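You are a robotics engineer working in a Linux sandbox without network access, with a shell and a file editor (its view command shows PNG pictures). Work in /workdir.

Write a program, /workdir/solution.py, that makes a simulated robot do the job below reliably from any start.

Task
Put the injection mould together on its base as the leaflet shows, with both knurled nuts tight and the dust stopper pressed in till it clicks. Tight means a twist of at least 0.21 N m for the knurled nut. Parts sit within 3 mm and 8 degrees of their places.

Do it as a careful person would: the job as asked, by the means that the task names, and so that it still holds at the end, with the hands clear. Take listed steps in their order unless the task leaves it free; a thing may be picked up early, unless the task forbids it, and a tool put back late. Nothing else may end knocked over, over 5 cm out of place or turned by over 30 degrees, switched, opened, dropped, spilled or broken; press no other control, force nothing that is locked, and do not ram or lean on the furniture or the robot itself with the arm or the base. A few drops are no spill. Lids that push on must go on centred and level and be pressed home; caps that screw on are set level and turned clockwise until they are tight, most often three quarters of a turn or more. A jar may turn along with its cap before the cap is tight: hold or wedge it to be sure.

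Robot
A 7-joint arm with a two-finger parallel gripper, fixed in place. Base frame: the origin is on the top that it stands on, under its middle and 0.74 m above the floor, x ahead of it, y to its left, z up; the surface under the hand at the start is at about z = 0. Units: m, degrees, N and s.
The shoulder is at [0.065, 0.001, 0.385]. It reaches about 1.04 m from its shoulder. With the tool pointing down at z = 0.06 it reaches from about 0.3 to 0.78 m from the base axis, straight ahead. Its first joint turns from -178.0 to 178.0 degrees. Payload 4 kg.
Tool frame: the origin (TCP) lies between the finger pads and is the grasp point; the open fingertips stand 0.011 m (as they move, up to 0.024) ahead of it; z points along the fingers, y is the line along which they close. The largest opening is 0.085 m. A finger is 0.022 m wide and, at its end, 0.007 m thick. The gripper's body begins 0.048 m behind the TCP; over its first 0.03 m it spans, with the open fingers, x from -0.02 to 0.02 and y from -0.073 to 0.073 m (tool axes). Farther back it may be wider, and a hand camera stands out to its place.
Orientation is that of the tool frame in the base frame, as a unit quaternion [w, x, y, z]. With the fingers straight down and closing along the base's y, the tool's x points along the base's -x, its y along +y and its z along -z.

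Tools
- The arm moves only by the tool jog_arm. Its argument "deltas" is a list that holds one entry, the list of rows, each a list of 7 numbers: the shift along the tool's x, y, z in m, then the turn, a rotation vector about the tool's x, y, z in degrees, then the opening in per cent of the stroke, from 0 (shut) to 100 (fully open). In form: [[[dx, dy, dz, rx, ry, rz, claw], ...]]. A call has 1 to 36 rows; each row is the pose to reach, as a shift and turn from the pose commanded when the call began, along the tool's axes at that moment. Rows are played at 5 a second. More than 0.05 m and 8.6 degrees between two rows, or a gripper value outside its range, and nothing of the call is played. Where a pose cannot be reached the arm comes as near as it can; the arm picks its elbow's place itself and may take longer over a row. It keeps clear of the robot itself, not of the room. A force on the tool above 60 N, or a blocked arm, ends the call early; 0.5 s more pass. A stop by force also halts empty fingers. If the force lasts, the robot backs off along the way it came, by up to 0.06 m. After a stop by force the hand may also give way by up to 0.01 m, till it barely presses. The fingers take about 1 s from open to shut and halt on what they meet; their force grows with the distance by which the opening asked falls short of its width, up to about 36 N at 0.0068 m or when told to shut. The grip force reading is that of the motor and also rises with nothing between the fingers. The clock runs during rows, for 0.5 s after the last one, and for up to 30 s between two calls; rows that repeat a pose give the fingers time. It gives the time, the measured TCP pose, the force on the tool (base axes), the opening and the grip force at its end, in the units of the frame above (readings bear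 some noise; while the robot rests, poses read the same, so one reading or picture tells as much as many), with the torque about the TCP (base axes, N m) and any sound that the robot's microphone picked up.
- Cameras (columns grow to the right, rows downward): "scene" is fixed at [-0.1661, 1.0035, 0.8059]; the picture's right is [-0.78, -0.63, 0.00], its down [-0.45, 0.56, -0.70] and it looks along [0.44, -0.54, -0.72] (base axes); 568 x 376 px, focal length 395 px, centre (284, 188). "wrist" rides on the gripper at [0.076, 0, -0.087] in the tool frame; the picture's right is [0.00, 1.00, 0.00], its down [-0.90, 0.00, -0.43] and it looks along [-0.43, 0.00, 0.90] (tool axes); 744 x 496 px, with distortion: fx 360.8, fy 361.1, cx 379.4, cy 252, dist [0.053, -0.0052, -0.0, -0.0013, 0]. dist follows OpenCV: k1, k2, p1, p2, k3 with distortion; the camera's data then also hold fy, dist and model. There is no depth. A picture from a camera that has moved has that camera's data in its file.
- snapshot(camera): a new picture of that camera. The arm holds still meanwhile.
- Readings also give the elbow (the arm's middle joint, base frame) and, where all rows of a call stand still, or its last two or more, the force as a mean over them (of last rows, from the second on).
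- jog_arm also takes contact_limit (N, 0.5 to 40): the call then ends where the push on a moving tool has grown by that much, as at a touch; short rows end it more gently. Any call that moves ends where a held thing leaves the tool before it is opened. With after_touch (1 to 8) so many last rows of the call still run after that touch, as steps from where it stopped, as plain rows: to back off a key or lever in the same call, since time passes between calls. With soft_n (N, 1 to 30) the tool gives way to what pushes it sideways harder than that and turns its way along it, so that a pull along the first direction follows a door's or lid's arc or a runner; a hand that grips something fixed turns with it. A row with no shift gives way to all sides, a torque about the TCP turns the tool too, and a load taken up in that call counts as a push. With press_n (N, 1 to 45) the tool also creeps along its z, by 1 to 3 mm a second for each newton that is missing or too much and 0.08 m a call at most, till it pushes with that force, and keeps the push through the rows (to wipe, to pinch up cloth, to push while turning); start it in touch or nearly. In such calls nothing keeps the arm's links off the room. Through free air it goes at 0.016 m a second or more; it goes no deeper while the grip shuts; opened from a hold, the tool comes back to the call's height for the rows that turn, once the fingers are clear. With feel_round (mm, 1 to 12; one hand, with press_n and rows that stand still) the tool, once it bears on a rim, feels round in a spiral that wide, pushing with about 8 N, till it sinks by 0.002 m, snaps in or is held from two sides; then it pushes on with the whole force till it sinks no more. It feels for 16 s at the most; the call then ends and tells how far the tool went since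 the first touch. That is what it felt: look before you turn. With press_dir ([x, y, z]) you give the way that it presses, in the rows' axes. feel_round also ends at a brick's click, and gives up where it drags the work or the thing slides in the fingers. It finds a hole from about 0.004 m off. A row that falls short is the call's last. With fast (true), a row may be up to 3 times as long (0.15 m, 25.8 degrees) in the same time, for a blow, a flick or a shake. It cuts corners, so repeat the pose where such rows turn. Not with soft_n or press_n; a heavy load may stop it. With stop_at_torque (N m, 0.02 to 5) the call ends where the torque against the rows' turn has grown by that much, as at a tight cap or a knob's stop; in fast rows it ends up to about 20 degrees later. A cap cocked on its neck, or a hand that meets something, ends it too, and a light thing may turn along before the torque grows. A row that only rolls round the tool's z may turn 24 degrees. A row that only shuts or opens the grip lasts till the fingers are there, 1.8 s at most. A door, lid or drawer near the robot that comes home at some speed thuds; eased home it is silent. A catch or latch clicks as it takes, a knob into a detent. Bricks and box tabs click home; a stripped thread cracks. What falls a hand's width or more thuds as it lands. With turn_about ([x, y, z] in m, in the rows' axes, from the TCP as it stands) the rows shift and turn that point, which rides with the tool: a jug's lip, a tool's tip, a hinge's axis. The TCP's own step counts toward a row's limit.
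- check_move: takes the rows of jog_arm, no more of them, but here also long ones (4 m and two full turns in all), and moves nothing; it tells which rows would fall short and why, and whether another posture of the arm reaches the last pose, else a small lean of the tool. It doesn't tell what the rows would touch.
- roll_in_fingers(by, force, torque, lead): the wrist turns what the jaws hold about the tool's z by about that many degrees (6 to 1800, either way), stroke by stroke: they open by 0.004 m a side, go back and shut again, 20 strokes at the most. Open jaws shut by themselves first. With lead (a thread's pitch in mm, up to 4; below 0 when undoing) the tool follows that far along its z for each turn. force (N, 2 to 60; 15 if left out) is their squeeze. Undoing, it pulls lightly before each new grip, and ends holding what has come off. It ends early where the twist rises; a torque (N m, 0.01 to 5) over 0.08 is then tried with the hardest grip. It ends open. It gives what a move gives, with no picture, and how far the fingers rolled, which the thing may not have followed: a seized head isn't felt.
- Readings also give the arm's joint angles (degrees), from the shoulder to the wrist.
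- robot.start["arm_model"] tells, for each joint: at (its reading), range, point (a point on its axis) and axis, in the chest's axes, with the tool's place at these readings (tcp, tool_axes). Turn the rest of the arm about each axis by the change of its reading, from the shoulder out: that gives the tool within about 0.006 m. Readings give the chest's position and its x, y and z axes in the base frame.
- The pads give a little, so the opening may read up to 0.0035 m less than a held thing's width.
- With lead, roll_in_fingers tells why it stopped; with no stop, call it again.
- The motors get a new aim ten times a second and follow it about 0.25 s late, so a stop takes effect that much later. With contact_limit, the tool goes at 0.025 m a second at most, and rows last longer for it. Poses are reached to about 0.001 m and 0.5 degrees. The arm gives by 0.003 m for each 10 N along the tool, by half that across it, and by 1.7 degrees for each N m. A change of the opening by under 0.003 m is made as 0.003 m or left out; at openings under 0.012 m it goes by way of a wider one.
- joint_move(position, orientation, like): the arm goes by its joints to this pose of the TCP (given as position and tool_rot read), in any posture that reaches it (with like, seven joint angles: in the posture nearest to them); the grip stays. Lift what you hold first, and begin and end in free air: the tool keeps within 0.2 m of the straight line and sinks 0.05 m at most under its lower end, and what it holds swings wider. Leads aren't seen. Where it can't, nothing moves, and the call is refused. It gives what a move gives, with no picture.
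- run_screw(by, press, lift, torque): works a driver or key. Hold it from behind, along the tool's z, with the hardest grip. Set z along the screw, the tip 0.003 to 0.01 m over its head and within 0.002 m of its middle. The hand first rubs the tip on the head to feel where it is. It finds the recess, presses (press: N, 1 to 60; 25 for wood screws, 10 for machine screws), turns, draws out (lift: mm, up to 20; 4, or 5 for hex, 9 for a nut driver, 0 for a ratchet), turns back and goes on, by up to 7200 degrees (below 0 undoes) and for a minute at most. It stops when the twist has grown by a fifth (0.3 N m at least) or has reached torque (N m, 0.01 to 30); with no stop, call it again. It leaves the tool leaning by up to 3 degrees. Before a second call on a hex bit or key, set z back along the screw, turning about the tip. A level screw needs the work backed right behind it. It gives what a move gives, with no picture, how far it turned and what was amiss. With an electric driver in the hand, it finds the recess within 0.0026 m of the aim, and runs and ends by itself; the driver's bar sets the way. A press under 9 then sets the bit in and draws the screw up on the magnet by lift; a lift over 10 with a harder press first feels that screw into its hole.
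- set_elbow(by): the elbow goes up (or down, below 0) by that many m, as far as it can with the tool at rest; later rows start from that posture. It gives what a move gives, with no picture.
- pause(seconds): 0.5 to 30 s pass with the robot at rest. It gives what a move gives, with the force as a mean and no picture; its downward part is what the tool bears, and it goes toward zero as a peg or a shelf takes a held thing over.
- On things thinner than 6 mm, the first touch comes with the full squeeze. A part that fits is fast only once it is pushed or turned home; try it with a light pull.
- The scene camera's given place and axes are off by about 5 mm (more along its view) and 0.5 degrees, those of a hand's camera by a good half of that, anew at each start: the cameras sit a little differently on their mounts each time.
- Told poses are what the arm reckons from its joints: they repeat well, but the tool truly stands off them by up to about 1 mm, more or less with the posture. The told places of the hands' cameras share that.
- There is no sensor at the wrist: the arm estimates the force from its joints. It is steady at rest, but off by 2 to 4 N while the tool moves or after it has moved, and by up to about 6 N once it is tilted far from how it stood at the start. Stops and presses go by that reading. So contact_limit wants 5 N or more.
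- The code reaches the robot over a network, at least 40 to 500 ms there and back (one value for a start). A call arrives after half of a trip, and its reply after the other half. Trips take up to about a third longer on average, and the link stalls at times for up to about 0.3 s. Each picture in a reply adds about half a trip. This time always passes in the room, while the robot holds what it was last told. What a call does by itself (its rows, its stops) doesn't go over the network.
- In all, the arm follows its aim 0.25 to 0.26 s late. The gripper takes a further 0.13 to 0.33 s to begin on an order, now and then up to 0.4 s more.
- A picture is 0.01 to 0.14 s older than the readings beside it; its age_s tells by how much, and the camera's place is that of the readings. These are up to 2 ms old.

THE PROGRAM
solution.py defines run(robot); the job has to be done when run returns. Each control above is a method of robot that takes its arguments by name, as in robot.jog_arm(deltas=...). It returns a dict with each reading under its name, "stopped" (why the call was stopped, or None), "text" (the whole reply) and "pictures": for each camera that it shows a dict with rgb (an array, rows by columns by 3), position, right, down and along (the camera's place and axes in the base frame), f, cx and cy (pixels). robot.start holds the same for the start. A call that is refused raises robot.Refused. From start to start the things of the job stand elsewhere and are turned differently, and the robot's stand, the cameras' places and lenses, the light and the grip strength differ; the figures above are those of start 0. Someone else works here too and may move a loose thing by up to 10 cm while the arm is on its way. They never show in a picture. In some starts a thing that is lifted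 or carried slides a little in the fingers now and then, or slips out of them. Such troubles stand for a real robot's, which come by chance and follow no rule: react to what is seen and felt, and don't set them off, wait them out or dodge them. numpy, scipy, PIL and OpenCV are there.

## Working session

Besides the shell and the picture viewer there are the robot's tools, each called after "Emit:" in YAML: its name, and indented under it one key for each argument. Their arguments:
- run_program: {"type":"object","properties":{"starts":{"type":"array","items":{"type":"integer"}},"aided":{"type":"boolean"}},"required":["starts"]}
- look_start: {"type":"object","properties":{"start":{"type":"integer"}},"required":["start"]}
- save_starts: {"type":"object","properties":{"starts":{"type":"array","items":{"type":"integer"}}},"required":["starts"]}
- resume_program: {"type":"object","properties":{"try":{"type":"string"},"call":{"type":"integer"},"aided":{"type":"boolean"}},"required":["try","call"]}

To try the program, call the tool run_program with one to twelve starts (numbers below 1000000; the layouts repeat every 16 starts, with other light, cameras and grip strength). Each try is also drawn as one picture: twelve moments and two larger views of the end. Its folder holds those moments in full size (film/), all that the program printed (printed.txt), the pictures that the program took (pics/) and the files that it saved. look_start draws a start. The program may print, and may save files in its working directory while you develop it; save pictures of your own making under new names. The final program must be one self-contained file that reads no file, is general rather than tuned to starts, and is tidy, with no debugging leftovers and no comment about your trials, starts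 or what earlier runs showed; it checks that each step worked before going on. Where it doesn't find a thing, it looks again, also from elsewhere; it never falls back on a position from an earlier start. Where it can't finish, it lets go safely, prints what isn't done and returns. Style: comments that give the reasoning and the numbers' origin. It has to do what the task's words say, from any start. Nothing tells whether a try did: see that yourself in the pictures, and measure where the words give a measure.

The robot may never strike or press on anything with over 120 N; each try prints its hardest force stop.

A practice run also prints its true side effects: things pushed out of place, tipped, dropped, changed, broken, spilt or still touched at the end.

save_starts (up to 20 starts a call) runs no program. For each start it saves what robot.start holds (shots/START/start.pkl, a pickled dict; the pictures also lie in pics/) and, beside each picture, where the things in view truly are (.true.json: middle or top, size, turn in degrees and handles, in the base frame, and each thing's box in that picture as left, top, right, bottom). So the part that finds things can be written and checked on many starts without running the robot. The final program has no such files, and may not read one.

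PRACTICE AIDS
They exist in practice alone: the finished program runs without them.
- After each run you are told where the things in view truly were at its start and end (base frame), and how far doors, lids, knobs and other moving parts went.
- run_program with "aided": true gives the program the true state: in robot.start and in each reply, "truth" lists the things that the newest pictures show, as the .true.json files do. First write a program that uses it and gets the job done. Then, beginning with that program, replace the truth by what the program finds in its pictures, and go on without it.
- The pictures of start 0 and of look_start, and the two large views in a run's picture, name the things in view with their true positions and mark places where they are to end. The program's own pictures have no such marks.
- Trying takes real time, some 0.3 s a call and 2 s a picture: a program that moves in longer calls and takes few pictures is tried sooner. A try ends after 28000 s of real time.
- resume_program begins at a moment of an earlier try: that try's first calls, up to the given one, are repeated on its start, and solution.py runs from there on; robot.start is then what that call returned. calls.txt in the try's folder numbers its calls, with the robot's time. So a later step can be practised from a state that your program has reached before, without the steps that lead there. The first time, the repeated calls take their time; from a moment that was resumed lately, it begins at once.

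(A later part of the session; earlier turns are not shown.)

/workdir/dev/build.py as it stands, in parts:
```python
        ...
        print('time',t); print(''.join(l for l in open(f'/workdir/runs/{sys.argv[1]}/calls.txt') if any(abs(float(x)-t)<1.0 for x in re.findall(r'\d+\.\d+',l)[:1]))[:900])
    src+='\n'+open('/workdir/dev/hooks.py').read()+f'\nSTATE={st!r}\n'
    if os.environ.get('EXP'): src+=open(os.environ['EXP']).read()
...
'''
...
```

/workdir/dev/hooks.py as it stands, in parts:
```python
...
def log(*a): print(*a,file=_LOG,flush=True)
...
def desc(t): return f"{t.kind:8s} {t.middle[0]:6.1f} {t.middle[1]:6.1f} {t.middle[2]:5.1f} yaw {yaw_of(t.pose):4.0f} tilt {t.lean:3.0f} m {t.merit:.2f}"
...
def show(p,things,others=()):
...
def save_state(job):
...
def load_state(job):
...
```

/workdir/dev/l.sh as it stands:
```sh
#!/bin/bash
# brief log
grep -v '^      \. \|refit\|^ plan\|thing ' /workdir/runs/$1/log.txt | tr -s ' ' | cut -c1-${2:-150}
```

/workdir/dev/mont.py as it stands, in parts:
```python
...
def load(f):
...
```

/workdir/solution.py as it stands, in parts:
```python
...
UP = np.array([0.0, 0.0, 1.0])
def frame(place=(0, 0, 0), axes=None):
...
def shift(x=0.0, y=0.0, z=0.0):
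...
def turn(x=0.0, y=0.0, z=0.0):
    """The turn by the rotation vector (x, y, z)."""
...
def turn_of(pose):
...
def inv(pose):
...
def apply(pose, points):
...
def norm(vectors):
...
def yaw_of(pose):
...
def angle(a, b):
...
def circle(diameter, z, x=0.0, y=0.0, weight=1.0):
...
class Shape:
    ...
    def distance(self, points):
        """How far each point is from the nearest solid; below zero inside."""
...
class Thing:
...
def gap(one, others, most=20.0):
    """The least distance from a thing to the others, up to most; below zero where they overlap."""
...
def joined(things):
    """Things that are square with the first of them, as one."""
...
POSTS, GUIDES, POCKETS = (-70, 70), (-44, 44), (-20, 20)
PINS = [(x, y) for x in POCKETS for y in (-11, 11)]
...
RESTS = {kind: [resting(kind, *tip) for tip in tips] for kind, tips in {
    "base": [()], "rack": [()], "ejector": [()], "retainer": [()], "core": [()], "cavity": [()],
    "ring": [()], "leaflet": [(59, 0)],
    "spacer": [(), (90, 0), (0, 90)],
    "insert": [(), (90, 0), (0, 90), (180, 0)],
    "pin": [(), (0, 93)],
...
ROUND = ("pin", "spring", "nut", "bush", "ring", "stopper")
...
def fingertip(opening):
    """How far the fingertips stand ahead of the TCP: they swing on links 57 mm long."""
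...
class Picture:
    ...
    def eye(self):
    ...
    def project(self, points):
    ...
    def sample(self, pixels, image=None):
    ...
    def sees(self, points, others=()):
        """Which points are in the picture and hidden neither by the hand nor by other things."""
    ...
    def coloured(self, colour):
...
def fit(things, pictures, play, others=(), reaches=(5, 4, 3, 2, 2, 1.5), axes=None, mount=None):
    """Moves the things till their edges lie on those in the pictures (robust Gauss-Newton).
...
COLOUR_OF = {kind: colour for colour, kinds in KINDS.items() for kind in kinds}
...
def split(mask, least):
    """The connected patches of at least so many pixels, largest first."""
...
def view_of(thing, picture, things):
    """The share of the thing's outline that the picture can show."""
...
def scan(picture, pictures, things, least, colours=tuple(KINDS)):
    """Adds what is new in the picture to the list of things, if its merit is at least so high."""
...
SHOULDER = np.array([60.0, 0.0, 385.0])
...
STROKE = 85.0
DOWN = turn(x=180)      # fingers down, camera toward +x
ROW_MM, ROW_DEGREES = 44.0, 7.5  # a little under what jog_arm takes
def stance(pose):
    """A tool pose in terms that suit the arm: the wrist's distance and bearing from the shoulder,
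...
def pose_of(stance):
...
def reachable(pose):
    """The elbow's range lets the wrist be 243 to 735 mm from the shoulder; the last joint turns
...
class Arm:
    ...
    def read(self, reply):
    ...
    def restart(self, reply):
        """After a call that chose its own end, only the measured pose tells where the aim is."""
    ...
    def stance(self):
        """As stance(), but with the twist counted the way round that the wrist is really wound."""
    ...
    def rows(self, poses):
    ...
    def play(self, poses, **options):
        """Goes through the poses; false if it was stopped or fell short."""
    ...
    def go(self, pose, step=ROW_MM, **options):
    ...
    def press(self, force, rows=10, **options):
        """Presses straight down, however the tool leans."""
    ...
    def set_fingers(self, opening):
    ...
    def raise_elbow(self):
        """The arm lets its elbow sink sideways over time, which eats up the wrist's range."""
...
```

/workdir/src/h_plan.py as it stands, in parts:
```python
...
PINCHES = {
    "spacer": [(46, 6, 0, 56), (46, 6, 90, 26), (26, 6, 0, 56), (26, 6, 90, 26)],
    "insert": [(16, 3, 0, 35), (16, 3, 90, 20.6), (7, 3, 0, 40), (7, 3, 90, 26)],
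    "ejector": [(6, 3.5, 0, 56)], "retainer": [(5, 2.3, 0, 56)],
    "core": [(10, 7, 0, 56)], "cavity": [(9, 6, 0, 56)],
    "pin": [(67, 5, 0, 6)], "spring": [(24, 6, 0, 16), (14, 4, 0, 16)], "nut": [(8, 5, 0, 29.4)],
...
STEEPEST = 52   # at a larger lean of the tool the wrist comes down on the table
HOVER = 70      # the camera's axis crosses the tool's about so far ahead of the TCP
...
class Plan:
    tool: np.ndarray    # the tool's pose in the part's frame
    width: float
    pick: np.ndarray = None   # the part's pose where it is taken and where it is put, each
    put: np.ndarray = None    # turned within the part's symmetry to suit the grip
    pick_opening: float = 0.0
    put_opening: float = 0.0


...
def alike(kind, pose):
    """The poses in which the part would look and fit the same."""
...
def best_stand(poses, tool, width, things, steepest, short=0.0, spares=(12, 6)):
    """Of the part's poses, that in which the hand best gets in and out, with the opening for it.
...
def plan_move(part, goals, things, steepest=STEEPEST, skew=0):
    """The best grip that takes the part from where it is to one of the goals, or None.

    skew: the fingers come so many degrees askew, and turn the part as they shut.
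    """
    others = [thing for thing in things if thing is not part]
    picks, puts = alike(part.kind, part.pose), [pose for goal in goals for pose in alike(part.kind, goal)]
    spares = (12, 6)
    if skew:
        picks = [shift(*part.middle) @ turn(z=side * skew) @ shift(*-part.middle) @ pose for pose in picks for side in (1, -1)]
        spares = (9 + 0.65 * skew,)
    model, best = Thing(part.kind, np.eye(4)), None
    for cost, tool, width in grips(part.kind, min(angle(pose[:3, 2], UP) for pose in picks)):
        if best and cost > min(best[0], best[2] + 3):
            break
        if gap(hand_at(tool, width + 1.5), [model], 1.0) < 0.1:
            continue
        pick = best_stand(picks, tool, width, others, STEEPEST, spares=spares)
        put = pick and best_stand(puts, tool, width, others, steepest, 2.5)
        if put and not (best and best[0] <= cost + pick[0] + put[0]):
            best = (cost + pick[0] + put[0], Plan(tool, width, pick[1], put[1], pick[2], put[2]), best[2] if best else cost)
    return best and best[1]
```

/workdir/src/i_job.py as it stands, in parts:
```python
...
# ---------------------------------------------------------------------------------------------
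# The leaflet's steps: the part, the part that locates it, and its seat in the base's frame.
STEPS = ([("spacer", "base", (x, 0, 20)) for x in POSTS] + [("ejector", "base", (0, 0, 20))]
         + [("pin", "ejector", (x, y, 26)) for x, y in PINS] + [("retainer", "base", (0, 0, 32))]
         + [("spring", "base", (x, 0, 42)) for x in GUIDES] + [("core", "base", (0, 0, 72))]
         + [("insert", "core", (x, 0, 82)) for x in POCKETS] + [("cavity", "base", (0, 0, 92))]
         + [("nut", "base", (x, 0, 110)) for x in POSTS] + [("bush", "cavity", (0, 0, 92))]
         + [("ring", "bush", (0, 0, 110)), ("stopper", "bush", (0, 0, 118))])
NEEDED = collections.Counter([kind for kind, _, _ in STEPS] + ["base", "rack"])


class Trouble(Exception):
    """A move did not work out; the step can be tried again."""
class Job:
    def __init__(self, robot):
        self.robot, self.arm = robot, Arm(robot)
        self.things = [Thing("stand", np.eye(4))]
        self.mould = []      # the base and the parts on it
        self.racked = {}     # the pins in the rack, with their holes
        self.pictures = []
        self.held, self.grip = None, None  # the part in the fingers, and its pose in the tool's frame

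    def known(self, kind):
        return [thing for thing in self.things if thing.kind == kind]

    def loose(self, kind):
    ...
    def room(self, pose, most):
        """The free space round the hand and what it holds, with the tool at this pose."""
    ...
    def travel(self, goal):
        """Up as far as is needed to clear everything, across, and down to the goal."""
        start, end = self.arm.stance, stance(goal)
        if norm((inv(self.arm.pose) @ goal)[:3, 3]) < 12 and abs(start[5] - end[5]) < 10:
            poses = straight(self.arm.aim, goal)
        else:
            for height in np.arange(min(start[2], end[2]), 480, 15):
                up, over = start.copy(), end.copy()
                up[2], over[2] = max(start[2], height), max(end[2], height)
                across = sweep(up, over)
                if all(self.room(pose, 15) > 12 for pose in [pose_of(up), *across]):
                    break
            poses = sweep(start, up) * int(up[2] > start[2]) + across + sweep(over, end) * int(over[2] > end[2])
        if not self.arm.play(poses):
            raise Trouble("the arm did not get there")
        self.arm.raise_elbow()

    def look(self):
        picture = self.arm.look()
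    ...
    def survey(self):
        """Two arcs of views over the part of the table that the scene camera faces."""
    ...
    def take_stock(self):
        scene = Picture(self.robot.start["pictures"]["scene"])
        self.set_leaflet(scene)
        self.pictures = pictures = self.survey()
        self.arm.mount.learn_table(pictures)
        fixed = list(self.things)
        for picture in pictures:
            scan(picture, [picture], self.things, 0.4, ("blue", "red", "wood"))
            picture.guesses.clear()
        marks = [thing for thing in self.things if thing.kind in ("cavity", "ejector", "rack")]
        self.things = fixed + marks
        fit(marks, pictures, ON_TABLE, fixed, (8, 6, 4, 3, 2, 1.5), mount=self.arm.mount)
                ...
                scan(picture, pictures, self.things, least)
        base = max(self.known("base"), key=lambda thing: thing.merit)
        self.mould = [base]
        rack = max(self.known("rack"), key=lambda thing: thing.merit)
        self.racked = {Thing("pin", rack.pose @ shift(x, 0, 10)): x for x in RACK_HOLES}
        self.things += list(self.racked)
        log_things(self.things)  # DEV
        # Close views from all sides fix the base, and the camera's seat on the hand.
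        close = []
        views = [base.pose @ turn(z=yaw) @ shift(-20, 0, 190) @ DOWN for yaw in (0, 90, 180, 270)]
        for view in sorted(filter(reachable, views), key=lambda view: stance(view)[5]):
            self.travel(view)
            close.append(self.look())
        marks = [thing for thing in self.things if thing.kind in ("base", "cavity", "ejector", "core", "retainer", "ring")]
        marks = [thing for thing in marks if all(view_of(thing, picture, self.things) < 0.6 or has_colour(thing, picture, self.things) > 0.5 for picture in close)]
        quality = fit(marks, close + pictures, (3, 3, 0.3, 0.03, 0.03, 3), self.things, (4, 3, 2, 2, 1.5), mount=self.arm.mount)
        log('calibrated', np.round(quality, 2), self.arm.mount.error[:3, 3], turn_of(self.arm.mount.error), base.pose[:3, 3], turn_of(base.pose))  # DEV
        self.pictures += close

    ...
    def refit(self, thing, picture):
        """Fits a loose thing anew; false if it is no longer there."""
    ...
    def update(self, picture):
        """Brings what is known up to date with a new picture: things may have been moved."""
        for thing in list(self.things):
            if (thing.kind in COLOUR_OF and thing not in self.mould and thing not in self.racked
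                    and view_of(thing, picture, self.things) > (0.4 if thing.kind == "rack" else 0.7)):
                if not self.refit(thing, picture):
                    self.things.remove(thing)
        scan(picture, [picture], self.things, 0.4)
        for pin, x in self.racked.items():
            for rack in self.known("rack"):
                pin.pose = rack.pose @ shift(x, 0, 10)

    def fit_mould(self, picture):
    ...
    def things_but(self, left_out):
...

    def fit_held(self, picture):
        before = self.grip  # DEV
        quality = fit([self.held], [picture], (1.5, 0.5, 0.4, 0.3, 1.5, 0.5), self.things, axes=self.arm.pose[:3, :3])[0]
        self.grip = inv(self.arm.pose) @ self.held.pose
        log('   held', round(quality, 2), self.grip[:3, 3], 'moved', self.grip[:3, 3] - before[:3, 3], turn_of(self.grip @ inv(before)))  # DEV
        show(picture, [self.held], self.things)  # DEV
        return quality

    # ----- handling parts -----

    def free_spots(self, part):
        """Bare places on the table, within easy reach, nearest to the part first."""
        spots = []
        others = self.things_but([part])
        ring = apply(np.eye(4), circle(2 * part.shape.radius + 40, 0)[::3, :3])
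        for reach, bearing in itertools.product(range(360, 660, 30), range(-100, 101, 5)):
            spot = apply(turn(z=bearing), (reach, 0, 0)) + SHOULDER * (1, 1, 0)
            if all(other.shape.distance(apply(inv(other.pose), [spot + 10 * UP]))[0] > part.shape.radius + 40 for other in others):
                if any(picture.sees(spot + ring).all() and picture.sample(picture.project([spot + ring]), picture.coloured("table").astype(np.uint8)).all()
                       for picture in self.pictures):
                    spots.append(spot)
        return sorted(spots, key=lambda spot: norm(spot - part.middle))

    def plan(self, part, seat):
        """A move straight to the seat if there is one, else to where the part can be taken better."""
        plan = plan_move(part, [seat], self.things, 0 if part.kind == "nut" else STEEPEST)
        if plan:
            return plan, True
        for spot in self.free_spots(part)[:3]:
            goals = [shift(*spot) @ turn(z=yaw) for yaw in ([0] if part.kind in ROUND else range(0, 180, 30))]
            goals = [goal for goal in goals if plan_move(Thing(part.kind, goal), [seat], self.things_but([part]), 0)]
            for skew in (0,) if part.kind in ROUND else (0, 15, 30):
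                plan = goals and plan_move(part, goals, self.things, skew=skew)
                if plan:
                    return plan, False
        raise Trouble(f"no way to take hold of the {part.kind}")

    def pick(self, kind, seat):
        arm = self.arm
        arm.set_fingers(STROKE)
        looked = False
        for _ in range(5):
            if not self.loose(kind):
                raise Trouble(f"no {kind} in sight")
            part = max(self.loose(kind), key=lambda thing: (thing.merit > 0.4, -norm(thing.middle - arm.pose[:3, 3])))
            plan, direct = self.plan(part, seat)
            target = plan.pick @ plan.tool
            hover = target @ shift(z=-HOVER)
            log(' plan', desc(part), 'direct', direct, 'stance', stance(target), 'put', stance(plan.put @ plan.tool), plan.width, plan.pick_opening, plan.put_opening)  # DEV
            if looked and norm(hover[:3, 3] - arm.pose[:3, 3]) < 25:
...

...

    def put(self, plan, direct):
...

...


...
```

```bash
cd /workdir; bash dev/l.sh 014_start7 200 | sed -n '1,64p' | sed 's/the force on the tool changed by as much as was asked.*//; s/stopped in row//'; ls runs/014_start7/pics | head; python dev/v.py 014_start7 4 330 p3 p4 p5 p6 2>&1 | tail -3
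```

```text
===== nut (-70, 0, 110)
 grasp 28.7 off [-0.55 0.07 0.58]
 held 0.64 [-1.38 -0.06 27.6 ] moved [-0.83 -0.06 -0.04] [-0. 0.22 0. ]
 held 0.7 [-0.94 -0.15 27.65] moved [ 0.44 -0.09 0.05] [-0.02 0.29 0. ]
 mould 0.74 [-0.18 -0.16 0.14] [-0.13 0.01 -0.02]
 down (0, 0) [-0.52 -0.44 7.56] [-0.04 -0.08 -0.29] [0.5, 0.6, 1.1] [0.02, 0.11, 0.08]  10: 
 down (3, 0) [ 3.14 -0.43 10.16] [-0.07 -0.19 0.32] [1.0, 1.8, 2.0] [-0.24, 0.13, 0.17]  6: 
 down (1.5, 0) [ 1.58 0.36 10.26] [-0.04 -0.08 -0.29] [1.3, 1.4, 2.0] [-0.13, 0.13, 0.14]  6: 
 down (-1.5, 0) [-0.56 -0.31 7.36] [0.35 0.05 0.32] [0.8, 1.1, 3.2] [-0.12, 0.0, 0.05]  10: 
 down (0.8, 0) [ 1.08 0.26 10.16] [-0.04 -0.08 -0.29] [0.7, 1.4, 1.9] [-0.08, 0.11, 0.16]  7: 
 down (-0.8, 0) [-0.41 -0.55 7.66] [-0.04 -0.08 0.32] [0.2, 0.8, 2.1] [-0.14, 0.11, 0.15]  9: 
 down (0, 0.8) [ 0.19 0.93 10.66] [ 0.27 0.19 -0.3 ] [-0.1, -0.3, 1.7] [-0.02, 0.13, 0.14]  7: 
 down (0, -0.8) [-0.5 -0.5 7.86] [-0.15 -0.05 0.21] [-0.2, 2.1, 1.3] [-0.17, 0.19, 0.22]  9: 
 down (0, 1.5) [-0.19 1.67 10.86] [0.16 0.22 0.18] [0.8, 0.7, 2.1] [0.03, 0.06, 0.16]  6: 
 down (0, -1.5) [-0.44 -0.41 8.06] [ 0.13 0.11 -0.41] [-1.3, 2.2, 3.2] [0.03, 0.0, 0.16]  7: 
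 down (0, 0) [-0.24 -0.22 7.86] [0.13 0.11 0.18] [1.0, 0.8, 2.0] [-0.24, 0.2, 0.11]  8: 
 held 0.68 [-0.36 0.03 27.75] moved [0.58 0.18 0.1 ] [ 0. 0.92 -0. ]
 down (1.5, 0) [ 1.65 0.03 10.57] [-0.16 -0.14 0.07] [0.7, 0.8, 1.3] [-0.13, 0.08, 0.21]  7: 
 felt [ 0.08 -0.29 7.36] [-0.11 -0.28 -1.71] [1.5, 0.8, 1.1] [-0.18, 0.1, 0.18]  10: it sank and bears again, or is held from two sides; the commanded pose []
 soft [ 0.08 -0.29 7.36] [-0.11 -0.28 -1.71] [1.3, 0.9, 1.0] [-0.2, 0.12, 0.18] None []
 turn [ 0.21 -0.56 7.46] [ -0.77 -0.28 -46.38] [-1.3, -0.5, 5.7] [-0.06, -0.01, 0.08] None []
 turn [ 0.16 -0.72 7.16] [ -1.92 -0.37 -91.52] [-2.4, -2.0, 9.4] [-0.04, 0.02, 0.22] None []
 turn [-0.05 -0.49 6.65] [ -3.02 -0.1 -136.5 ] [0.8, -0.3, 6.4] [-0.32, 0.35, 0.2] None []
 pull [-0.05 -0.49 6.65] [ -3.02 -0.1 -136.43] [1.8, 0.6, 0.6] [-0.34, 0.38, 0.18]  7: 
 back [-0.05 -0.49 6.65] [ -3.02 -0.1 -136.5 ] [2.3, 1.6, 1.2] [-0.32, 0.35, 0.18] None []
 rolled [-0.06 -0.53 3.65] [ 3.14 -1.66 142.91] [1.3, 1.0, 1.6] [0.0, 0.22, 0.09] None []
 rolled [ 0.26 -0.45 1.96] [ 2.95 -2.39 143.14] [0.6, 0.3, 0.6] [-0.13, 0.09, 0.16] None []
 rolled [-0.1 0.15 0.07] [ -0.38 0.18 -115. ] [0.4, 2.2, 1.7] [-0.21, 0.03, 0.1] the twist at the wrist rose to the torque asked for []
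===== nut (70, 0, 110)
 grasp 29.7 off [-0.46 0.45 0.31]
 held 0.63 [-1.41 0.11 27.35] moved [0.1 0.11 0.06] [0.01 0.4 0. ]
 held 0.63 [-1.59 0.13 27.39] moved [-0.18 0.02 0.03] [0.01 0.35 0. ]
 aligned [ 0.62 0.42 11.61] [-0.02 0.28 0.07]
 down [ 0.36 0.4 -0.29] [-0.04 0.17 0.07] False
 grasp 29.7 off [-0.54 -0.04 0.25]
 held 0.61 [-1.02 -0.03 27.29] moved [-0.48 -0.03 -0.01] [-0.01 0.16 0. ]
 held 0.67 [-1.31 -0.01 27.27] moved [-0.29 0.02 -0.03] [-0.01 -0.06 0. ]
 mould 0.66 [0.09 0.02 0.01] [-0.04 -0. -0.04]
 down (0, 0) [0.18 0.6 9.43] [ 0.13 0.2 -0.22] [0.8, 2.5, 2.0] [-0.44, 0.17, 0.15]  9: 
 down (3, 0) [ 2.67 -0.25 9.52] [-0.26 -0.1 0.25] [0.3, 1.6, 4.0] [-0.3, 0.05, 0.28]  7: 
 down (1.5, 0) [1.88 0.1 9.43] [ 0.13 0.2 -0.33] [0.6, 2.2, 2.1] [-0.28, 0.16, 0.27]  10: 
 down (-1.5, 0) [-1.28 -0.42 6.72] [ 0.42 -0.19 0.25] [2.5, 0.4, 1.7] [-0.09, 0.27, 0.17]  12: 
 down (0.8, 0) [1.39 0.31 9.43] [ 0.1 -0.03 0.13] [1.0, 2.0, 2.1] [-0.29, 0.11, 0.22]  10: 
 down (-0.8, 0) [-0.69 -0.48 6.82] [-0.16 -0.23 0.01] [1.8, 2.5, 1.6] [-0.36, 0.26, 0.18]  11: 
 down (0, 0.8) [0.16 0.91 9.82] [-0.15 -0.11 0.01] [1.5, 1.5, 2.1] [-0.1, 0.3, 0.1]  8: 
 down (0, -0.8) [-0.43 -0.25 6.93] [0.24 0.18 0.01] [0.0, 1.9, 2.5] [-0.27, 0.15, 0.27]  11: 
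 down (0, 1.5) [0.06 2.01 9.92] [-0.15 -0.11 0.01] [-0.3, 1.7, 2.6] [-0.32, -0.02, 0.2]  8: 
 down (0, -1.5) [ 0.36 -1.49 9.82] [-0.15 -0.11 0.01] [0.8, 1.3, 3.9] [-0.18, 0.14, 0.27]  7: 
 down (0, 0) [-0.4 -0.4 7.03] [-0.13 0. 0.01] [1.3, 2.3, 2.3] [-0.41, 0.16, 0.39]  11: 
 held 0.69 [-1.26 0.13 27.31] moved [0.05 0.14 0.04] [ 0. 0.25 -0. ]
 down (0, 0) [-0.09 -0.53 7.09] [0.14 0.07 0.01] [0.5, 1.5, 2.4] [-0.27, 0.08, 0.27]  10: 
 felt [-0.07 -0.44 6.48] [ 0.17 -0.63 -0.11] [-1.2, 0.2, 11.4] [-0.11, 0.1, 0.08] None []
 soft [-0.02 -0.44 6.48] [ 0.18 -0.52 -0.11] [-1.2, 0.1, 11.6] [-0.1, 0.11, 0.1] None []
 turn [ 0.04 -0.37 6.19] [ -0.11 -0.31 -44.72] [2.4, 0.3, 6.9] [-0.2, 0.15, 0.25] None []
 turn [-0.22 -0.19 6.09] [ -0.53 -0.17 -90.13] [-1.7, -1.4, 7.1] [-0.01, -0.16, 0.14] None []
 turn [-0.26 -0.22 5.69] [ -0.72 -0.17 -135.02] [2.6, -0.4, 8.7] [-0.02, 0.54, 0.1] None []
 pull [-0.26 -0.22 5.69] [ -0.72 -0.17 -135.02] [4.5, 1.5, -2.1] [0.01, 0.48, 0.09] None []
 back [-0.26 -0.22 5.69] [ -0.72 -0.17 -135.02] [0.8, 0.4, 8.6] [-0.05, 0.58, 0.1] None []
 rolled [ 1.09 -0.24 3.99] [ 0.71 -0.56 164.84] [0.8, 1.5, 1.4] [-0.22, 0.06, 0.15] None []
 rolled [ 2.12 -0.25 2.51] [ -0.57 -0.06 164.85] [1.7, 1.1, 1.0] [-0.13, 0.43, 0.18] None []
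 rolled [0.27 1.4 1.11] [ 0.69 -0.48 -114.9 ] [0.5, 1.5, 1.2] [-0.25, 0.16, 0.15] the twist at the wrist rose to the torque asked for []
===== bush (0, 0, 92)
 grasp 25.7 off [-0.36 -0.01 0.42]
 held 0.81 [-0.35 -0.14 45.71] moved [ 0. -0.14 -0.03] [ 0.01 0.03 -0. ]
406_wrist.json
406_wrist.png
414_wrist.json
414_wrist.png
417_wrist.json
417_wrist.png
464_wrist.json
464_wrist.png
486_wrist.json
486_wrist.png
```

```bash
cd /workdir && cat > /tmp/t.py <<'EOF'
import json,glob,numpy as np,collections
D=collections.defaultdict(dict)
for s in range(36):
    for c in ('scene','wrist'):
        for t in json.load(open(f'shots/{s}/pics/000_{c}.true.json'))['things']:
            D[t['name']][(s%16,)+tuple(np.round(t['centre'][:2],2))]=(np.hypot(*t['centre'][:2]),t['centre'][2],t.get('tilt',0))
for k,v in D.items():
    a=np.array(list(v.values())); print(f"{k:15s} n {len(a):3d} r {np.sort(a[:,0])[[0,1,len(a)//2,-2,-1]].round(2) if len(a)>2 else a[:,0]} z {sorted(set(a[:,1].round(3).tolist()))} tilt {sorted(set(a[:,2].round().tolist()))}")
EOF
python /tmp/t.py; for r in runs/008_start{0,1,7,8,13,15}; do ls $r | head -3 | tr '\n' ' '; done; ls dev/*.pkl; grep -h 'sound' runs/*/log.txt | head -3
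```

```text
ejector plate   n  16 r [0.36 0.4  0.48 0.7  0.87] z [0.006] tilt [0.0]
retainer plate  n  16 r [0.36 0.37 0.51 0.59 0.62] z [0.005] tilt [0.0]
core plate      n  16 r [0.19 0.23 0.31 0.59 0.67] z [0.01] tilt [0.0]
cavity plate    n  16 r [0.29 0.29 0.41 0.68 0.72] z [0.009] tilt [0.0]
ejector pin     n  64 r [0.36 0.38 0.66 0.81 0.82] z [0.048] tilt [0.0]
spacer block    n  32 r [0.19 0.23 0.37 0.86 0.9 ] z [0.026] tilt [0.0]
core insert     n  32 r [0.25 0.29 0.62 0.92 0.94] z [0.01] tilt [0.0]
return spring   n  31 r [0.34 0.36 0.6  0.8  0.83] z [0.015] tilt [0.0]
sprue bush      n  16 r [0.4  0.5  0.59 0.83 0.9 ] z [0.011, 0.012, 0.017] tilt [0.0, 66.0]
locating ring   n  17 r [0.29 0.3  0.63 0.94 0.98] z [0.006] tilt [0.0]
knurled nut     n   3 r [0.31 0.36 0.36 0.36 0.58] z [0.008] tilt [0.0]
calls.txt film.png log.txt calls.txt film.png log.txt calls.txt film.png log.txt calls.txt film.png log.txt calls.txt film.png log.txt calls.txt film.png log.txt dev/cal0.pkl
dev/cal9.pkl
dev/w0.pkl
dev/w1.pkl
dev/w13.pkl
dev/w15.pkl
dev/w6.pkl
dev/w7.pkl
dev/w8.pkl
dev/w9.pkl
```

```bash
cd /workdir && cp -r src /workdir/dev/src_old && python - <<'EOF'
s=open('src/h_plan.py').read()
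s=s.replace('''    pick: np.ndarray = None   # the part's pose where it is taken and where it is put, each
    put: np.ndarray = None    # turned within the part's symmetry to suit the grip
    pick_opening: float = 0.0
    put_opening: float = 0.0
''','''    pick: np.ndarray    # the part's pose, turned within its symmetry to suit the grip
    opening: float
''')
s=s.replace("Plan(tool, width, pick[1], put[1], pick[2], put[2])","Plan(tool, width, *pick[1:])")
open('src/h_plan.py','w').write(s)

s=open('src/i_job.py').read()
a=s.index("    # ----- handling parts -----")
head=s[:a]
head=head.replace('''# The leaflet's steps: the part, the part that locates it, and its seat in the base's frame.
STEPS = ([("spacer", "base", (x, 0, 20)) for x in POSTS] + [("ejector", "base", (0, 0, 20))]
         + [("pin", "ejector", (x, y, 26)) for x, y in PINS] + [("retainer", "base", (0, 0, 32))]
         + [("spring", "base", (x, 0, 42)) for x in GUIDES] + [("core", "base", (0, 0, 72))]
         + [("insert", "core", (x, 0, 82)) for x in POCKETS] + [("cavity", "base", (0, 0, 92))]
         + [("nut", "base", (x, 0, 110)) for x in POSTS] + [("bush", "cavity", (0, 0, 92))]
         + [("ring", "bush", (0, 0, 110)), ("stopper", "bush", (0, 0, 118))])
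NEEDED = collections.Counter([kind for kind, _, _ in STEPS] + ["base", "rack"])
''','''# The leaflet's steps: each part with its seat in the base's frame.
STEPS = ([("spacer", (x, 0, 20)) for x in POSTS] + [("ejector", (0, 0, 20))]
         + [("pin", (x, y, 26)) for x, y in PINS] + [("retainer", (0, 0, 32))]
         + [("spring", (x, 0, 42)) for x in GUIDES] + [("core", (0, 0, 72))]
         + [("insert", (x, 0, 82)) for x in POCKETS] + [("cavity", (0, 0, 92))]
         + [("nut", (x, 0, 110)) for x in POSTS]
         + [("bush", (0, 0, 92)), ("ring", (0, 0, 110)), ("stopper", (0, 0, 118))])
''')
head=head.replace('''        self.held, self.grip = None, None  # the part in the fingers, and its pose in the tool's frame
''','''        self.held, self.grip = None, None  # the part in the fingers, and its pose in the tool's frame
        self.span = 0.0      # the opening at which it is held
        self.last_seen = {}  # for each kind, where one went missing
''')
head=head.replace('''        start, end = self.arm.stance, stance(goal)
''','''        self.arm.raise_elbow()
        start, end = self.arm.stance, stance(goal)
''')
head=head.replace('''        if not self.arm.play(poses):
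            raise Trouble("the arm did not get there")
        self.arm.raise_elbow()
''','''        arrived = self.arm.play(poses)
        self.check_hold()
        if not arrived:
            raise Trouble("the arm did not get there")
        self.arm.raise_elbow()

    def move(self, pose, step=ROW_MM, **options):
        arrived = self.arm.go(pose, step, **options)
        self.check_hold()
        return arrived

    def check_hold(self):
        if self.held and self.arm.reply["stopped"]:
            self.arm.set_fingers(0)
        if self.held and self.arm.width < self.span - 3:
            part, self.held = self.held, None
            part.pose = self.arm.pose @ self.grip
            self.forget(part)
            raise Trouble(f"the {part.kind} slipped from the fingers")

    def forget(self, thing):
        self.things.remove(thing)
        self.racked.pop(thing, None)
        self.last_seen[thing.kind] = thing.middle * (1, 1, 0)
''')
head=head.replace('''                    self.things.remove(thing)
        scan(picture''','''                    self.forget(thing)
        scan(picture''')
a=head.index("    def fit_held(self")
head=head[:a]+'''    def fit_held(self, picture):
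        """Finds the part in the fingers. Between the flat pads it can only slide and swivel."""
        tool, others = self.arm.pose, self.things_but([self.held])

        def fitted(grip, play):
            part = Thing(self.held.kind, tool @ grip)
            return fit([part], [picture], play, others, axes=tool[:3, :3])[0], inv(tool) @ part.pose

        before = self.grip
        quality, self.grip = fitted(before, (1.5, 0.5, 0.4, 0.3, 1.5, 0.5))
        if quality < 0.5:
            log('   held poor', round(quality, 2))  # DEV
            pinch = shift(z=fingertip(self.span) - 5)
            for x, z, swivel in itertools.product(range(-12, 13, 4), (0, 5), range(-20, 21, 10)):
                guess = fitted(shift(x, 0, z) @ pinch @ turn(y=swivel) @ inv(pinch) @ before, (3, 0.5, 2, 0.3, 5, 0.5))
                if guess[0] > quality + 0.02:
                    quality, self.grip = guess
        self.held.pose = tool @ self.grip
        log('   held', round(quality, 2), self.grip[:3, 3], 'moved', self.grip[:3, 3] - before[:3, 3], turn_of(self.grip @ inv(before)))  # DEV
        show(picture, [self.held], self.things)  # DEV
        return quality

    def views_of(self, spot):
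        """Tool poses that look at a spot on the table from three sides."""
        bearing = np.degrees(np.arctan2(spot[1], spot[0] - SHOULDER[0]))
        for twist in (0, 100, -100):
            for swing in (0, -15, 15, -30, 30, -45):
                view = shift(*spot) @ turn(z=bearing) @ turn(y=swing) @ turn(z=twist) @ DOWN @ shift(z=-210)
                if reachable(view) and self.room(view, 15) > 12:
                    yield view
                    break

    def search(self, kind):
        """Looks for a part where it went missing, and then all over the table."""
        pictures = []
        near = list(self.views_of(self.last_seen[kind])) if kind in self.last_seen else []
        for view in near + self.survey():
            self.travel(view)
            pictures.append(self.look())
            self.update(pictures[-1])
            show(pictures[-1], self.loose(kind), self.things)  # DEV
            if self.loose(kind):
                return
        for picture in pictures:
            picture.guesses.clear()
            scan(picture, pictures, self.things, 0.28, [COLOUR_OF[kind]])
        if not self.loose(kind):
            raise Trouble(f"no {kind} in sight")

'''
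head=head.replace('''        pictures = []
        for view in arcs[0] + arcs[1]:
            self.travel(pose_of(view))
            pictures.append(self.look())
        return pictures
''','''        return [pose_of(view) for view in arcs[0] + arcs[1]]

    def look_from(self, views):
        pictures = []
        for view in views:
            self.travel(view)
            pictures.append(self.look())
        return pictures
''')
head=head.replace("pictures = self.survey()","pictures = self.look_from(self.survey())")
head=head.replace('''        close = []
        views = [base.pose''','''        views = [base.pose''')
head=head.replace('''        for view in sorted(filter(reachable, views), key=lambda view: stance(view)[5]):
            self.travel(view)
            close.append(self.look())
''','''        close = self.look_from(sorted(filter(reachable, views), key=lambda view: stance(view)[5]))
''')
tail='''    # ----- handling parts -----

    def free_spots(self, part):
        """Bare places on the table, within easy reach, nearest to the part first."""
        spots = []
        others = self.things_but([part])
        ring = apply(np.eye(4), circle(2 * part.shape.radius + 40, 0)[::3, :3])
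        for reach, bearing in itertools.product(range(360, 660, 30), range(-100, 101, 5)):
            spot = apply(turn(z=bearing), (reach, 0, 0)) + SHOULDER * (1, 1, 0)
            if all(other.shape.distance(apply(inv(other.pose), [spot + 10 * UP]))[0] > part.shape.radius + 40 for other in others):
                if any(picture.sees(spot + ring).all() and picture.sample(picture.project([spot + ring]), picture.coloured("table").astype(np.uint8)).all()
                       for picture in self.pictures):
                    spots.append(spot)
        return sorted(spots, key=lambda spot: norm(spot - part.middle))

    def stages(self, part, seat):
        """Sets of poses on the table from which the part is easier to take to its seat."""
        spots, others = self.free_spots(part)[:3], self.things_but([part])
        for spot in spots:
            goals = [shift(*spot) @ turn(z=yaw) for yaw in ([0] if part.kind in ROUND else range(0, 180, 30))]
            yield [goal for goal in goals if seat is None or plan_move(Thing(part.kind, goal), [seat], others, steepest_for(part.kind))]
        # What is upside down is first laid on its side.
        for spot, rest in itertools.product(spots, RESTS[part.kind]):
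            if part.lean > 120 and abs(rest[2, 2]) < 0.1:
                yield [shift(*spot) @ turn(z=yaw) @ rest for yaw in range(0, 360, 30)]

    def plan(self, kind, seat):
        """The part to take next, and how: straight to the seat if that can be done, else to a
        better place on the table; failing that, a neighbour that is in the way goes first."""
        parts = sorted(self.loose(kind), key=lambda part: (part.merit < 0.4, norm(part.middle - self.arm.pose[:3, 3])))
        for part in parts:
            if plan := plan_move(part, [seat], self.things, steepest_for(kind)):
                return part, plan
        neighbours = [thing for thing in self.things_but([*self.mould, *self.racked, *parts])
                      if thing.kind in PINCHES and gap(thing, parts, 50) < 50]
        for part in parts + sorted(neighbours, key=lambda thing: gap(thing, parts, 50)):
            for goals in self.stages(part, seat if part in parts else None):
                for skew in (0,) if part.kind in ROUND and part.lean < 5 else (0, 15, 30):
                    if plan := goals and plan_move(part, goals, self.things, skew=skew):
                        return part, plan
        raise Trouble(f"there is no way to take hold of the {kind}")

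    def approach(self, kind, seat):
        """Goes over the next part, and plans anew till a close look has changed nothing."""
        self.arm.set_fingers(STROKE)
        for looks in range(6):
            if not self.loose(kind):
                self.search(kind)
            part, plan = self.plan(kind, seat)
            hover = plan.pick @ plan.tool @ shift(z=-HOVER)
            log(' plan', desc(part), 'stance', stance(plan.pick @ plan.tool), plan.width, plan.opening)  # DEV
            if looks and norm(hover[:3, 3] - self.arm.pose[:3, 3]) < 25:
                return part, plan
            self.travel(hover)
            picture = self.look()
            self.update(picture)
            show(picture, [part], self.things)  # DEV
        raise Trouble(f"the {kind} is not where it seemed to be")

    def pick(self, kind, seat):
        arm = self.arm
        part, plan = self.approach(kind, seat)
        target = plan.pick @ plan.tool
        hover = target @ shift(z=-HOVER)
        self.travel(hover)
        arm.set_fingers(plan.opening)
        if not (arm.go(target @ shift(z=-6), 5, contact_limit=10) and arm.go(target, 2, contact_limit=10)):
            arm.go(hover)
            raise Trouble(f"something is in the way to the {part.kind}")
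        # A last look: it may have been moved meanwhile.
        picture, before, merit = self.look(), part.pose, part.merit
        there = self.refit(part, picture)
        moved = part.pose @ inv(before)
        log('   last look', round(view_of(part, picture, self.things), 2), round(merit, 2), round(part.merit, 2), part.middle - apply(before, part.shape.middle))  # DEV
        show(picture, [part], self.things)  # DEV
        if not there and view_of(part, picture, self.things) > 0.5 and part not in self.racked:
            arm.go(hover)
            self.forget(part)
            raise Trouble(f"the {part.kind} is no longer there")
        arm.set_fingers(0)
        grip = inv(arm.pose) @ (moved if there else np.eye(4)) @ plan.pick
        log('   grasp', round(arm.width, 1), 'tilt', round(angle(target[:3, 2], -UP)), 'off', grip[:3, 3] - inv(plan.tool)[:3, 3])  # DEV
        if abs(arm.width - plan.width + 1) > 3.5:
            arm.set_fingers(plan.opening)
            arm.go(hover)
            self.forget(part)
            raise Trouble(f"the fingers missed the {part.kind}")
        # The fingers have centred the part and turned it square with them.
        self.held, self.span, self.grip = part, arm.width, inv(plan.tool)
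        self.grip[[0, 2], 3] = grip[[0, 2], 3]
        self.racked.pop(part, None)
        self.move(shift(z=20) @ arm.aim, 5)
        self.move(shift(z=30) @ arm.aim)
        self.fit_held(self.look())

    def stand(self, goals, steepest):
        """Of the goals, that to which the held part is best brought, and the opening to let go."""
        poses = [pose for goal in goals for pose in alike(self.held.kind, goal)]
        best = best_stand(poses, inv(self.grip), self.span, self.things_but([self.held]), steepest, 2.5)
        return best and best[1:]

    def carry(self, pose, step=ROW_MM, **options):
        """Moves the held part straight to a pose."""
        return self.move(pose @ inv(self.grip), step, **options)

    def height_over(self, goal):
        return (self.arm.pose @ self.grip)[2, 3] - goal[2, 3]

    def release(self, opening):
        arm = self.arm
        arm.go(arm.pose)  # takes the load off, so that the hand does not jump as it lets go
        self.held.pose, self.held = arm.pose @ self.grip, None
        arm.set_fingers(opening)
        arm.go(arm.aim @ shift(z=-20), 7)
        arm.go(arm.aim @ shift(z=20 - HOVER))

    def set_down(self, seat):
        """Stands the held part on a bare place on the table."""
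        part = self.held
        for goals in itertools.chain(self.stages(part, seat), self.stages(part, None)):
            if stand := self.stand(goals, STEEPEST + 5):
                break
        else:
            raise Trouble(f"there is no room to put down the {part.kind}")
        goal, opening = stand
        self.travel(shift(z=30) @ goal @ inv(self.grip))
        self.fit_held(self.look())
        self.carry(shift(z=10) @ goal, 5, contact_limit=10)
        self.carry(shift(z=-4) @ goal, 2, contact_limit=7)
        log('   set down', round(self.height_over(goal), 1), desc(part))  # DEV
        self.release(opening)
        part.pose = shift(z=-part.lowest) @ part.pose

    def lower(self, goal, reach):
        """Lowers the held part over its seat till it is within reach of it; false if it sticks."""
        others = self.things_but([self.held])
        lift = next(lift for lift in itertools.count(15, 3) if gap(Thing(self.held.kind, shift(z=lift) @ goal), others) > 7)
        self.travel(shift(z=lift + 15) @ goal @ inv(self.grip))
        for height in (lift, lift - 3):
            picture = self.look()
            self.fit_held(picture)
            seat = self.fit_mould(picture) @ goal
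            show(picture, [joined(self.mould)], [self.held])  # DEV
            self.carry(shift(z=height) @ seat, 5)
        self.carry(shift(z=-3) @ seat, 2.5, contact_limit=10)
        log('   down', (self.arm.pose @ self.grip)[:3, 3] - seat[:3, 3], bool(self.arm.reply["stopped"]))  # DEV
        # The holes leave 0.4 mm of play, about what the camera can tell: a rim is left by feel.
        before = np.inf
        while reach < self.height_over(goal) < before - 1.5:
            before = self.height_over(goal)
            self.arm.press(12, feel_round=3)
            self.check_hold()
            log('   felt', (self.arm.pose @ self.grip)[:3, 3] - seat[:3, 3], str(self.arm.reply["stopped"])[18:70])  # DEV
        if self.height_over(goal) > reach:
            self.move(shift(z=lift + 5 - self.height_over(goal)) @ self.arm.pose, 4)
            return False
        return True

    def start_nut(self, goal):
        """Turns the nut clockwise under a light push, and tries by a pull if the thread has taken."""
        arm = self.arm
        axis = shift(*(arm.pose @ self.grip)[:3, 3])
        turned = min(135, arm.stance[5] + 155)
        poses = [axis @ turn(z=-part) @ inv(axis) @ arm.aim for part in np.linspace(0, turned, 20)]
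        arm.restart(self.robot.jog_arm(deltas=arm.rows(poses), press_n=8))
        self.check_hold()
        before = self.height_over(goal)
        self.move(shift(z=8) @ arm.pose, 1, contact_limit=6)
        log('   started', round(before, 1), round(self.height_over(goal), 1))  # DEV
        return self.height_over(goal) < before + 3

    def tighten_nut(self, goal):
        arm = self.arm
        arm.go(arm.pose)
        nut = frame((arm.pose @ self.grip)[:3, 3])
        self.held = None
        arm.set_fingers(self.span + 10)
        arm.go(nut @ turn(z=yaw_of(arm.aim)) @ DOWN @ shift(z=-3 - fingertip(self.span)), 2)
        for _ in range(6):
            arm.restart(self.robot.roll_in_fingers(by=1800, force=30, torque=0.3, lead=1.0))
            log('   rolled', round(arm.pose[2, 3] - 3 - fingertip(self.span) - goal[2, 3], 1), arm.reply["text"].split('fingers rolled')[1].replace('\\n', ' '))  # DEV
            if arm.reply["stopped"]:
                break
        EXPERIMENT(self, 'nut', goal)  # DEV
        arm.opening = arm.width
        arm.go(shift(z=HOVER) @ arm.aim, 10)

    def fit_in(self, seat):
        """Brings the held part to its seat; false if that does not work out with this grip."""
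        part = self.held
        for _ in range(3):
            stand = self.stand([seat], steepest_for(part.kind) + 6)
            if not stand:
                return False
            goal, opening = stand
            if self.lower(goal, {"nut": 8.5, "stopper": 6}.get(part.kind, 2.5)) and (part.kind != "nut" or self.start_nut(goal)):
                break
        else:
            return False
        if part.kind == "nut":
            self.tighten_nut(goal)
        else:
            if part.kind == "stopper":
                self.arm.press(30)
                log('   pressed', round(self.height_over(goal), 1), self.arm.reply.get("sound"))  # DEV
                EXPERIMENT(self, 'stopper', goal)  # DEV
            self.release(opening)
        part.pose = goal
        self.mould.append(part)
        self.arm.set_fingers(STROKE)
        picture = self.look()
        moved = self.fit_mould(picture)
        seen = Thing(part.kind, moved @ part.pose)
        quality = fit([seen], [picture], (0.4, 0.4, 2, 0.5, 0.5, 0.5), self.things_but([part]))[0]
        off = inv(moved @ part.pose) @ seen.pose
        log('   seated', round(quality, 2), round(view_of(seen, picture, self.things_but([part])), 2), off[:3, 3], turn_of(off))  # DEV
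        show(picture, [seen], self.things_but([part]))  # DEV
        return True

    def do_step(self, kind, seat):
        for _ in range(8):
            try:
                if not self.held:
                    self.pick(kind, seat)
                if self.held.kind == kind and self.fit_in(seat):
                    return
                self.set_down(seat if self.held.kind == kind else None)
            except Trouble as trouble:
                print(f"{trouble}; trying again")
                log('!! trouble', trouble, self.arm.pose[:3, 3], self.arm.reply["time"])  # DEV
                self.rise(60)
        raise Trouble(f"the {kind} could not be put in")

    def rise(self, by):
        pose = shift(z=by) @ self.arm.pose
        if pose[2, 3] < 330:
            self.arm.go(pose, 10)

    def run(self):
        if not self.mould:
            self.take_stock()
        for kind, place in STEPS[len(self.mould) - 1:]:
            save_state(self)  # DEV
            log('=====', kind, place)  # DEV
            self.do_step(kind, self.mould[0].pose @ shift(*place))
        self.rise(80)


def steepest_for(kind):
    """A nut is turned about the tool's axis, so the tool must stand upright on it."""
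    return 0 if kind == "nut" else STEEPEST


def run(robot):
    job = Job(robot)
    load_state(job)  # DEV
    job.run()
'''
open('src/i_job.py','w').write(head+tail)
h=open('dev/hooks.py').read()
if 'EXPERIMENT' not in h: open('dev/hooks.py','a').write("def EXPERIMENT(*a): pass\n")
EOF
cat > dev/x2.py <<'EOF'
def EXPERIMENT(job,what,goal):
    arm=job.arm
    def tr(name):
        p=job.robot.snapshot(camera='wrist'); _N[0]+=1
        return [(t['centre'],t['yaw'],t['tilt']) for t in p.get('truth',[]) if name in t['name']]
    if what=='nut':
        log('  exp',tr('nut'))
        for tq in (0.3,0.4,0.5) if len(job.mould)==15 else (0.21,0.3):
            arm.restart(job.robot.roll_in_fingers(by=90, force=30, torque=tq, lead=1.0))
            log('  exp',tq,arm.reply["text"].split('fingers rolled')[1].replace('\n',' '),tr('nut'))
    else:
        log('  exp',arm.reply['text'],list(arm.reply),tr('stopper'))
EOF
EXP=dev/x2.py python dev/build.py; python -c "import ast;ast.parse(open('solution.py').read())"
```

```text
(no output)
```

Emit:
run_program:
  starts: [7,3]
  aided: true

```text
start 7: the program ran to its end; ended at 1330 s after 651 calls; force stops 0; side effects: mould nut is still touched; picture: runs/015_start7/film.png
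truly, at the start (base frame, m): ejector plate middle [0.238, 0.339, 0.006], turned -66.0 degrees; retainer plate middle [0.428, 0.367, 0.005], turned -86.0 degrees; core plate middle [0.392, 0.026, 0.01], turned 155.0 degrees; cavity plate middle [0.238, 0.176, 0.009], turned -27.0 degrees; ejector pin middle [0.591, 0.306, 0.048], turned -3.0 degrees; ejector pin middle [0.631, 0.304, 0.048], turned -3.0 degrees; ejector pin middle [0.671, 0.302, 0.048], turned -3.0 degrees; ejector pin middle [0.711, 0.3, 0.048], turned -3.0 degrees; spacer block middle [0.136, 0.313, 0.026], turned 47.0 degrees; return spring middle [0.573, 0.412, 0.015], turned 112.0 degrees; core insert middle [0.883, 0.326, 0.01], turned -25.0 degrees; spacer block middle [0.021, 0.261, 0.026], turned 126.0 degrees; return spring middle [0.446, 0.265, 0.015], turned 142.0 degrees; core insert middle [0.529, 0.035, 0.01], turned 109.0 degrees; sprue bush middle [0.637, 0.413, 0.017], turned 67.0 degrees; locating ring middle [0.932, 0.139, 0.006], turned -8.0 degrees
truly, at the end (base frame, m): ejector plate middle [0.476, 0.185, 0.026], turned 180.0 degrees; retainer plate middle [0.476, 0.185, 0.037], turned 180.0 degrees; core plate middle [0.476, 0.184, 0.082], turned 180.0 degrees; cavity plate middle [0.476, 0.185, 0.101], turned 0.0 degrees; spacer block middle [0.406, 0.185, 0.046], turned 0.0 degrees; spacer block middle [0.546, 0.185, 0.046], turned 0.0 degrees; sprue bush middle [0.637, 0.413, 0.017], turned 67.0 degrees; locating ring middle [0.932, 0.139, 0.006], turned -8.0 degrees; knurled nut middle [0.406, 0.185, 0.125], turned 102.0 degrees; knurled nut middle [0.408, 0.187, 0.204], turned 105.0 degrees; dust stopper middle [0.505, 0.324, 0.01], turned -100.0 degrees; pin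 block middle [0.701, 0.301, 0.012], turned -3.0 degrees; leaflet middle [0.476, 0.569, 0.133], turned 0.0 degrees
the nut slipped from the fingers; trying again
there is no room to put down the nut; trying again
there is no room to put down the nut; trying again
there is no room to put down the nut; trying again
there is no room to put down the nut; trying again
there is no room to put down the nut; trying again
there is no room to put down the nut; trying again
(robot)
         ~~~~^^^^^^^
  File "solution.py", line 1387, in run
    job.run()
    ~~~~~~~^^
  File "solution.py", line 1375, in run
    self.do_step(kind, self.mould[0].pose @ shift(*place))
    ~~~~~~~~~~~~^^^^^^^^^^^^^^^^^^^^^^^^^^^^^^^^^^^^^^^^^^
  File "solution.py", line 1362, in do_step
    raise Trouble(f"the {kind} could not be put in")
<run_path>.Trouble: the nut could not be put in

start 3: the program ran to its end; ended at 1481 s after 573 calls; force stops 0; side effects: none; picture: runs/015_start3/film.png
truly, at the start (base frame, m): ejector plate middle [0.498, 0.112, 0.006], turned -15.0 degrees; retainer plate middle [0.583, -0.223, 0.005], turned 2.0 degrees; core plate middle [0.289, -0.112, 0.01], turned -85.0 degrees; cavity plate middle [0.263, 0.116, 0.009], turned -35.0 degrees; ejector pin middle [0.61, -0.027, 0.048], turned -50.0 degrees; ejector pin middle [0.636, -0.058, 0.048], turned -50.0 degrees; ejector pin middle [0.662, -0.088, 0.048], turned -50.0 degrees; ejector pin middle [0.688, -0.119, 0.048], turned -50.0 degrees; spacer block middle [0.295, 0.208, 0.026], turned 105.0 degrees; return spring middle [0.494, -0.029, 0.015], turned 145.0 degrees; core insert middle [0.463, -0.3, 0.01], turned 8.0 degrees; spacer block middle [0.24, 0.014, 0.026], turned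 -33.0 degrees; return spring middle [0.791, -0.098, 0.015], turned -156.0 degrees; core insert middle [0.823, -0.253, 0.01], turned 166.0 degrees; sprue bush middle [0.694, -0.014, 0.017], turned 155.0 degrees; locating ring middle [0.549, -0.35, 0.006], turned 138.0 degrees
truly, at the end (base frame, m): ejector plate middle [0.433, -0.1, 0.026], turned -45.0 degrees; retainer plate middle [0.433, -0.1, 0.037], turned -45.0 degrees; core plate middle [0.432, -0.1, 0.082], turned -45.0 degrees; cavity plate middle [0.432, -0.1, 0.101], turned -45.0 degrees; spacer block middle [0.383, -0.05, 0.046], turned -45.0 degrees; spacer block middle [0.482, -0.15, 0.046], turned -45.0 degrees; sprue bush middle [0.432, -0.1, 0.109], turned 165.0 degrees; locating ring middle [0.432, -0.1, 0.116], turned 122.0 degrees; knurled nut middle [0.383, -0.05, 0.118], turned -23.0 degrees; knurled nut middle [0.482, -0.149, 0.118], turned -42.0 degrees; dust stopper middle [0.432, -0.1, 0.13], turned 20.0 degrees; pin block middle [0.681, -0.111, 0.012], turned -50.0 degrees; leaflet middle [0.703, 0.172, 0.133], turned -45.0 degrees
the ejector is no longer there; trying again
```

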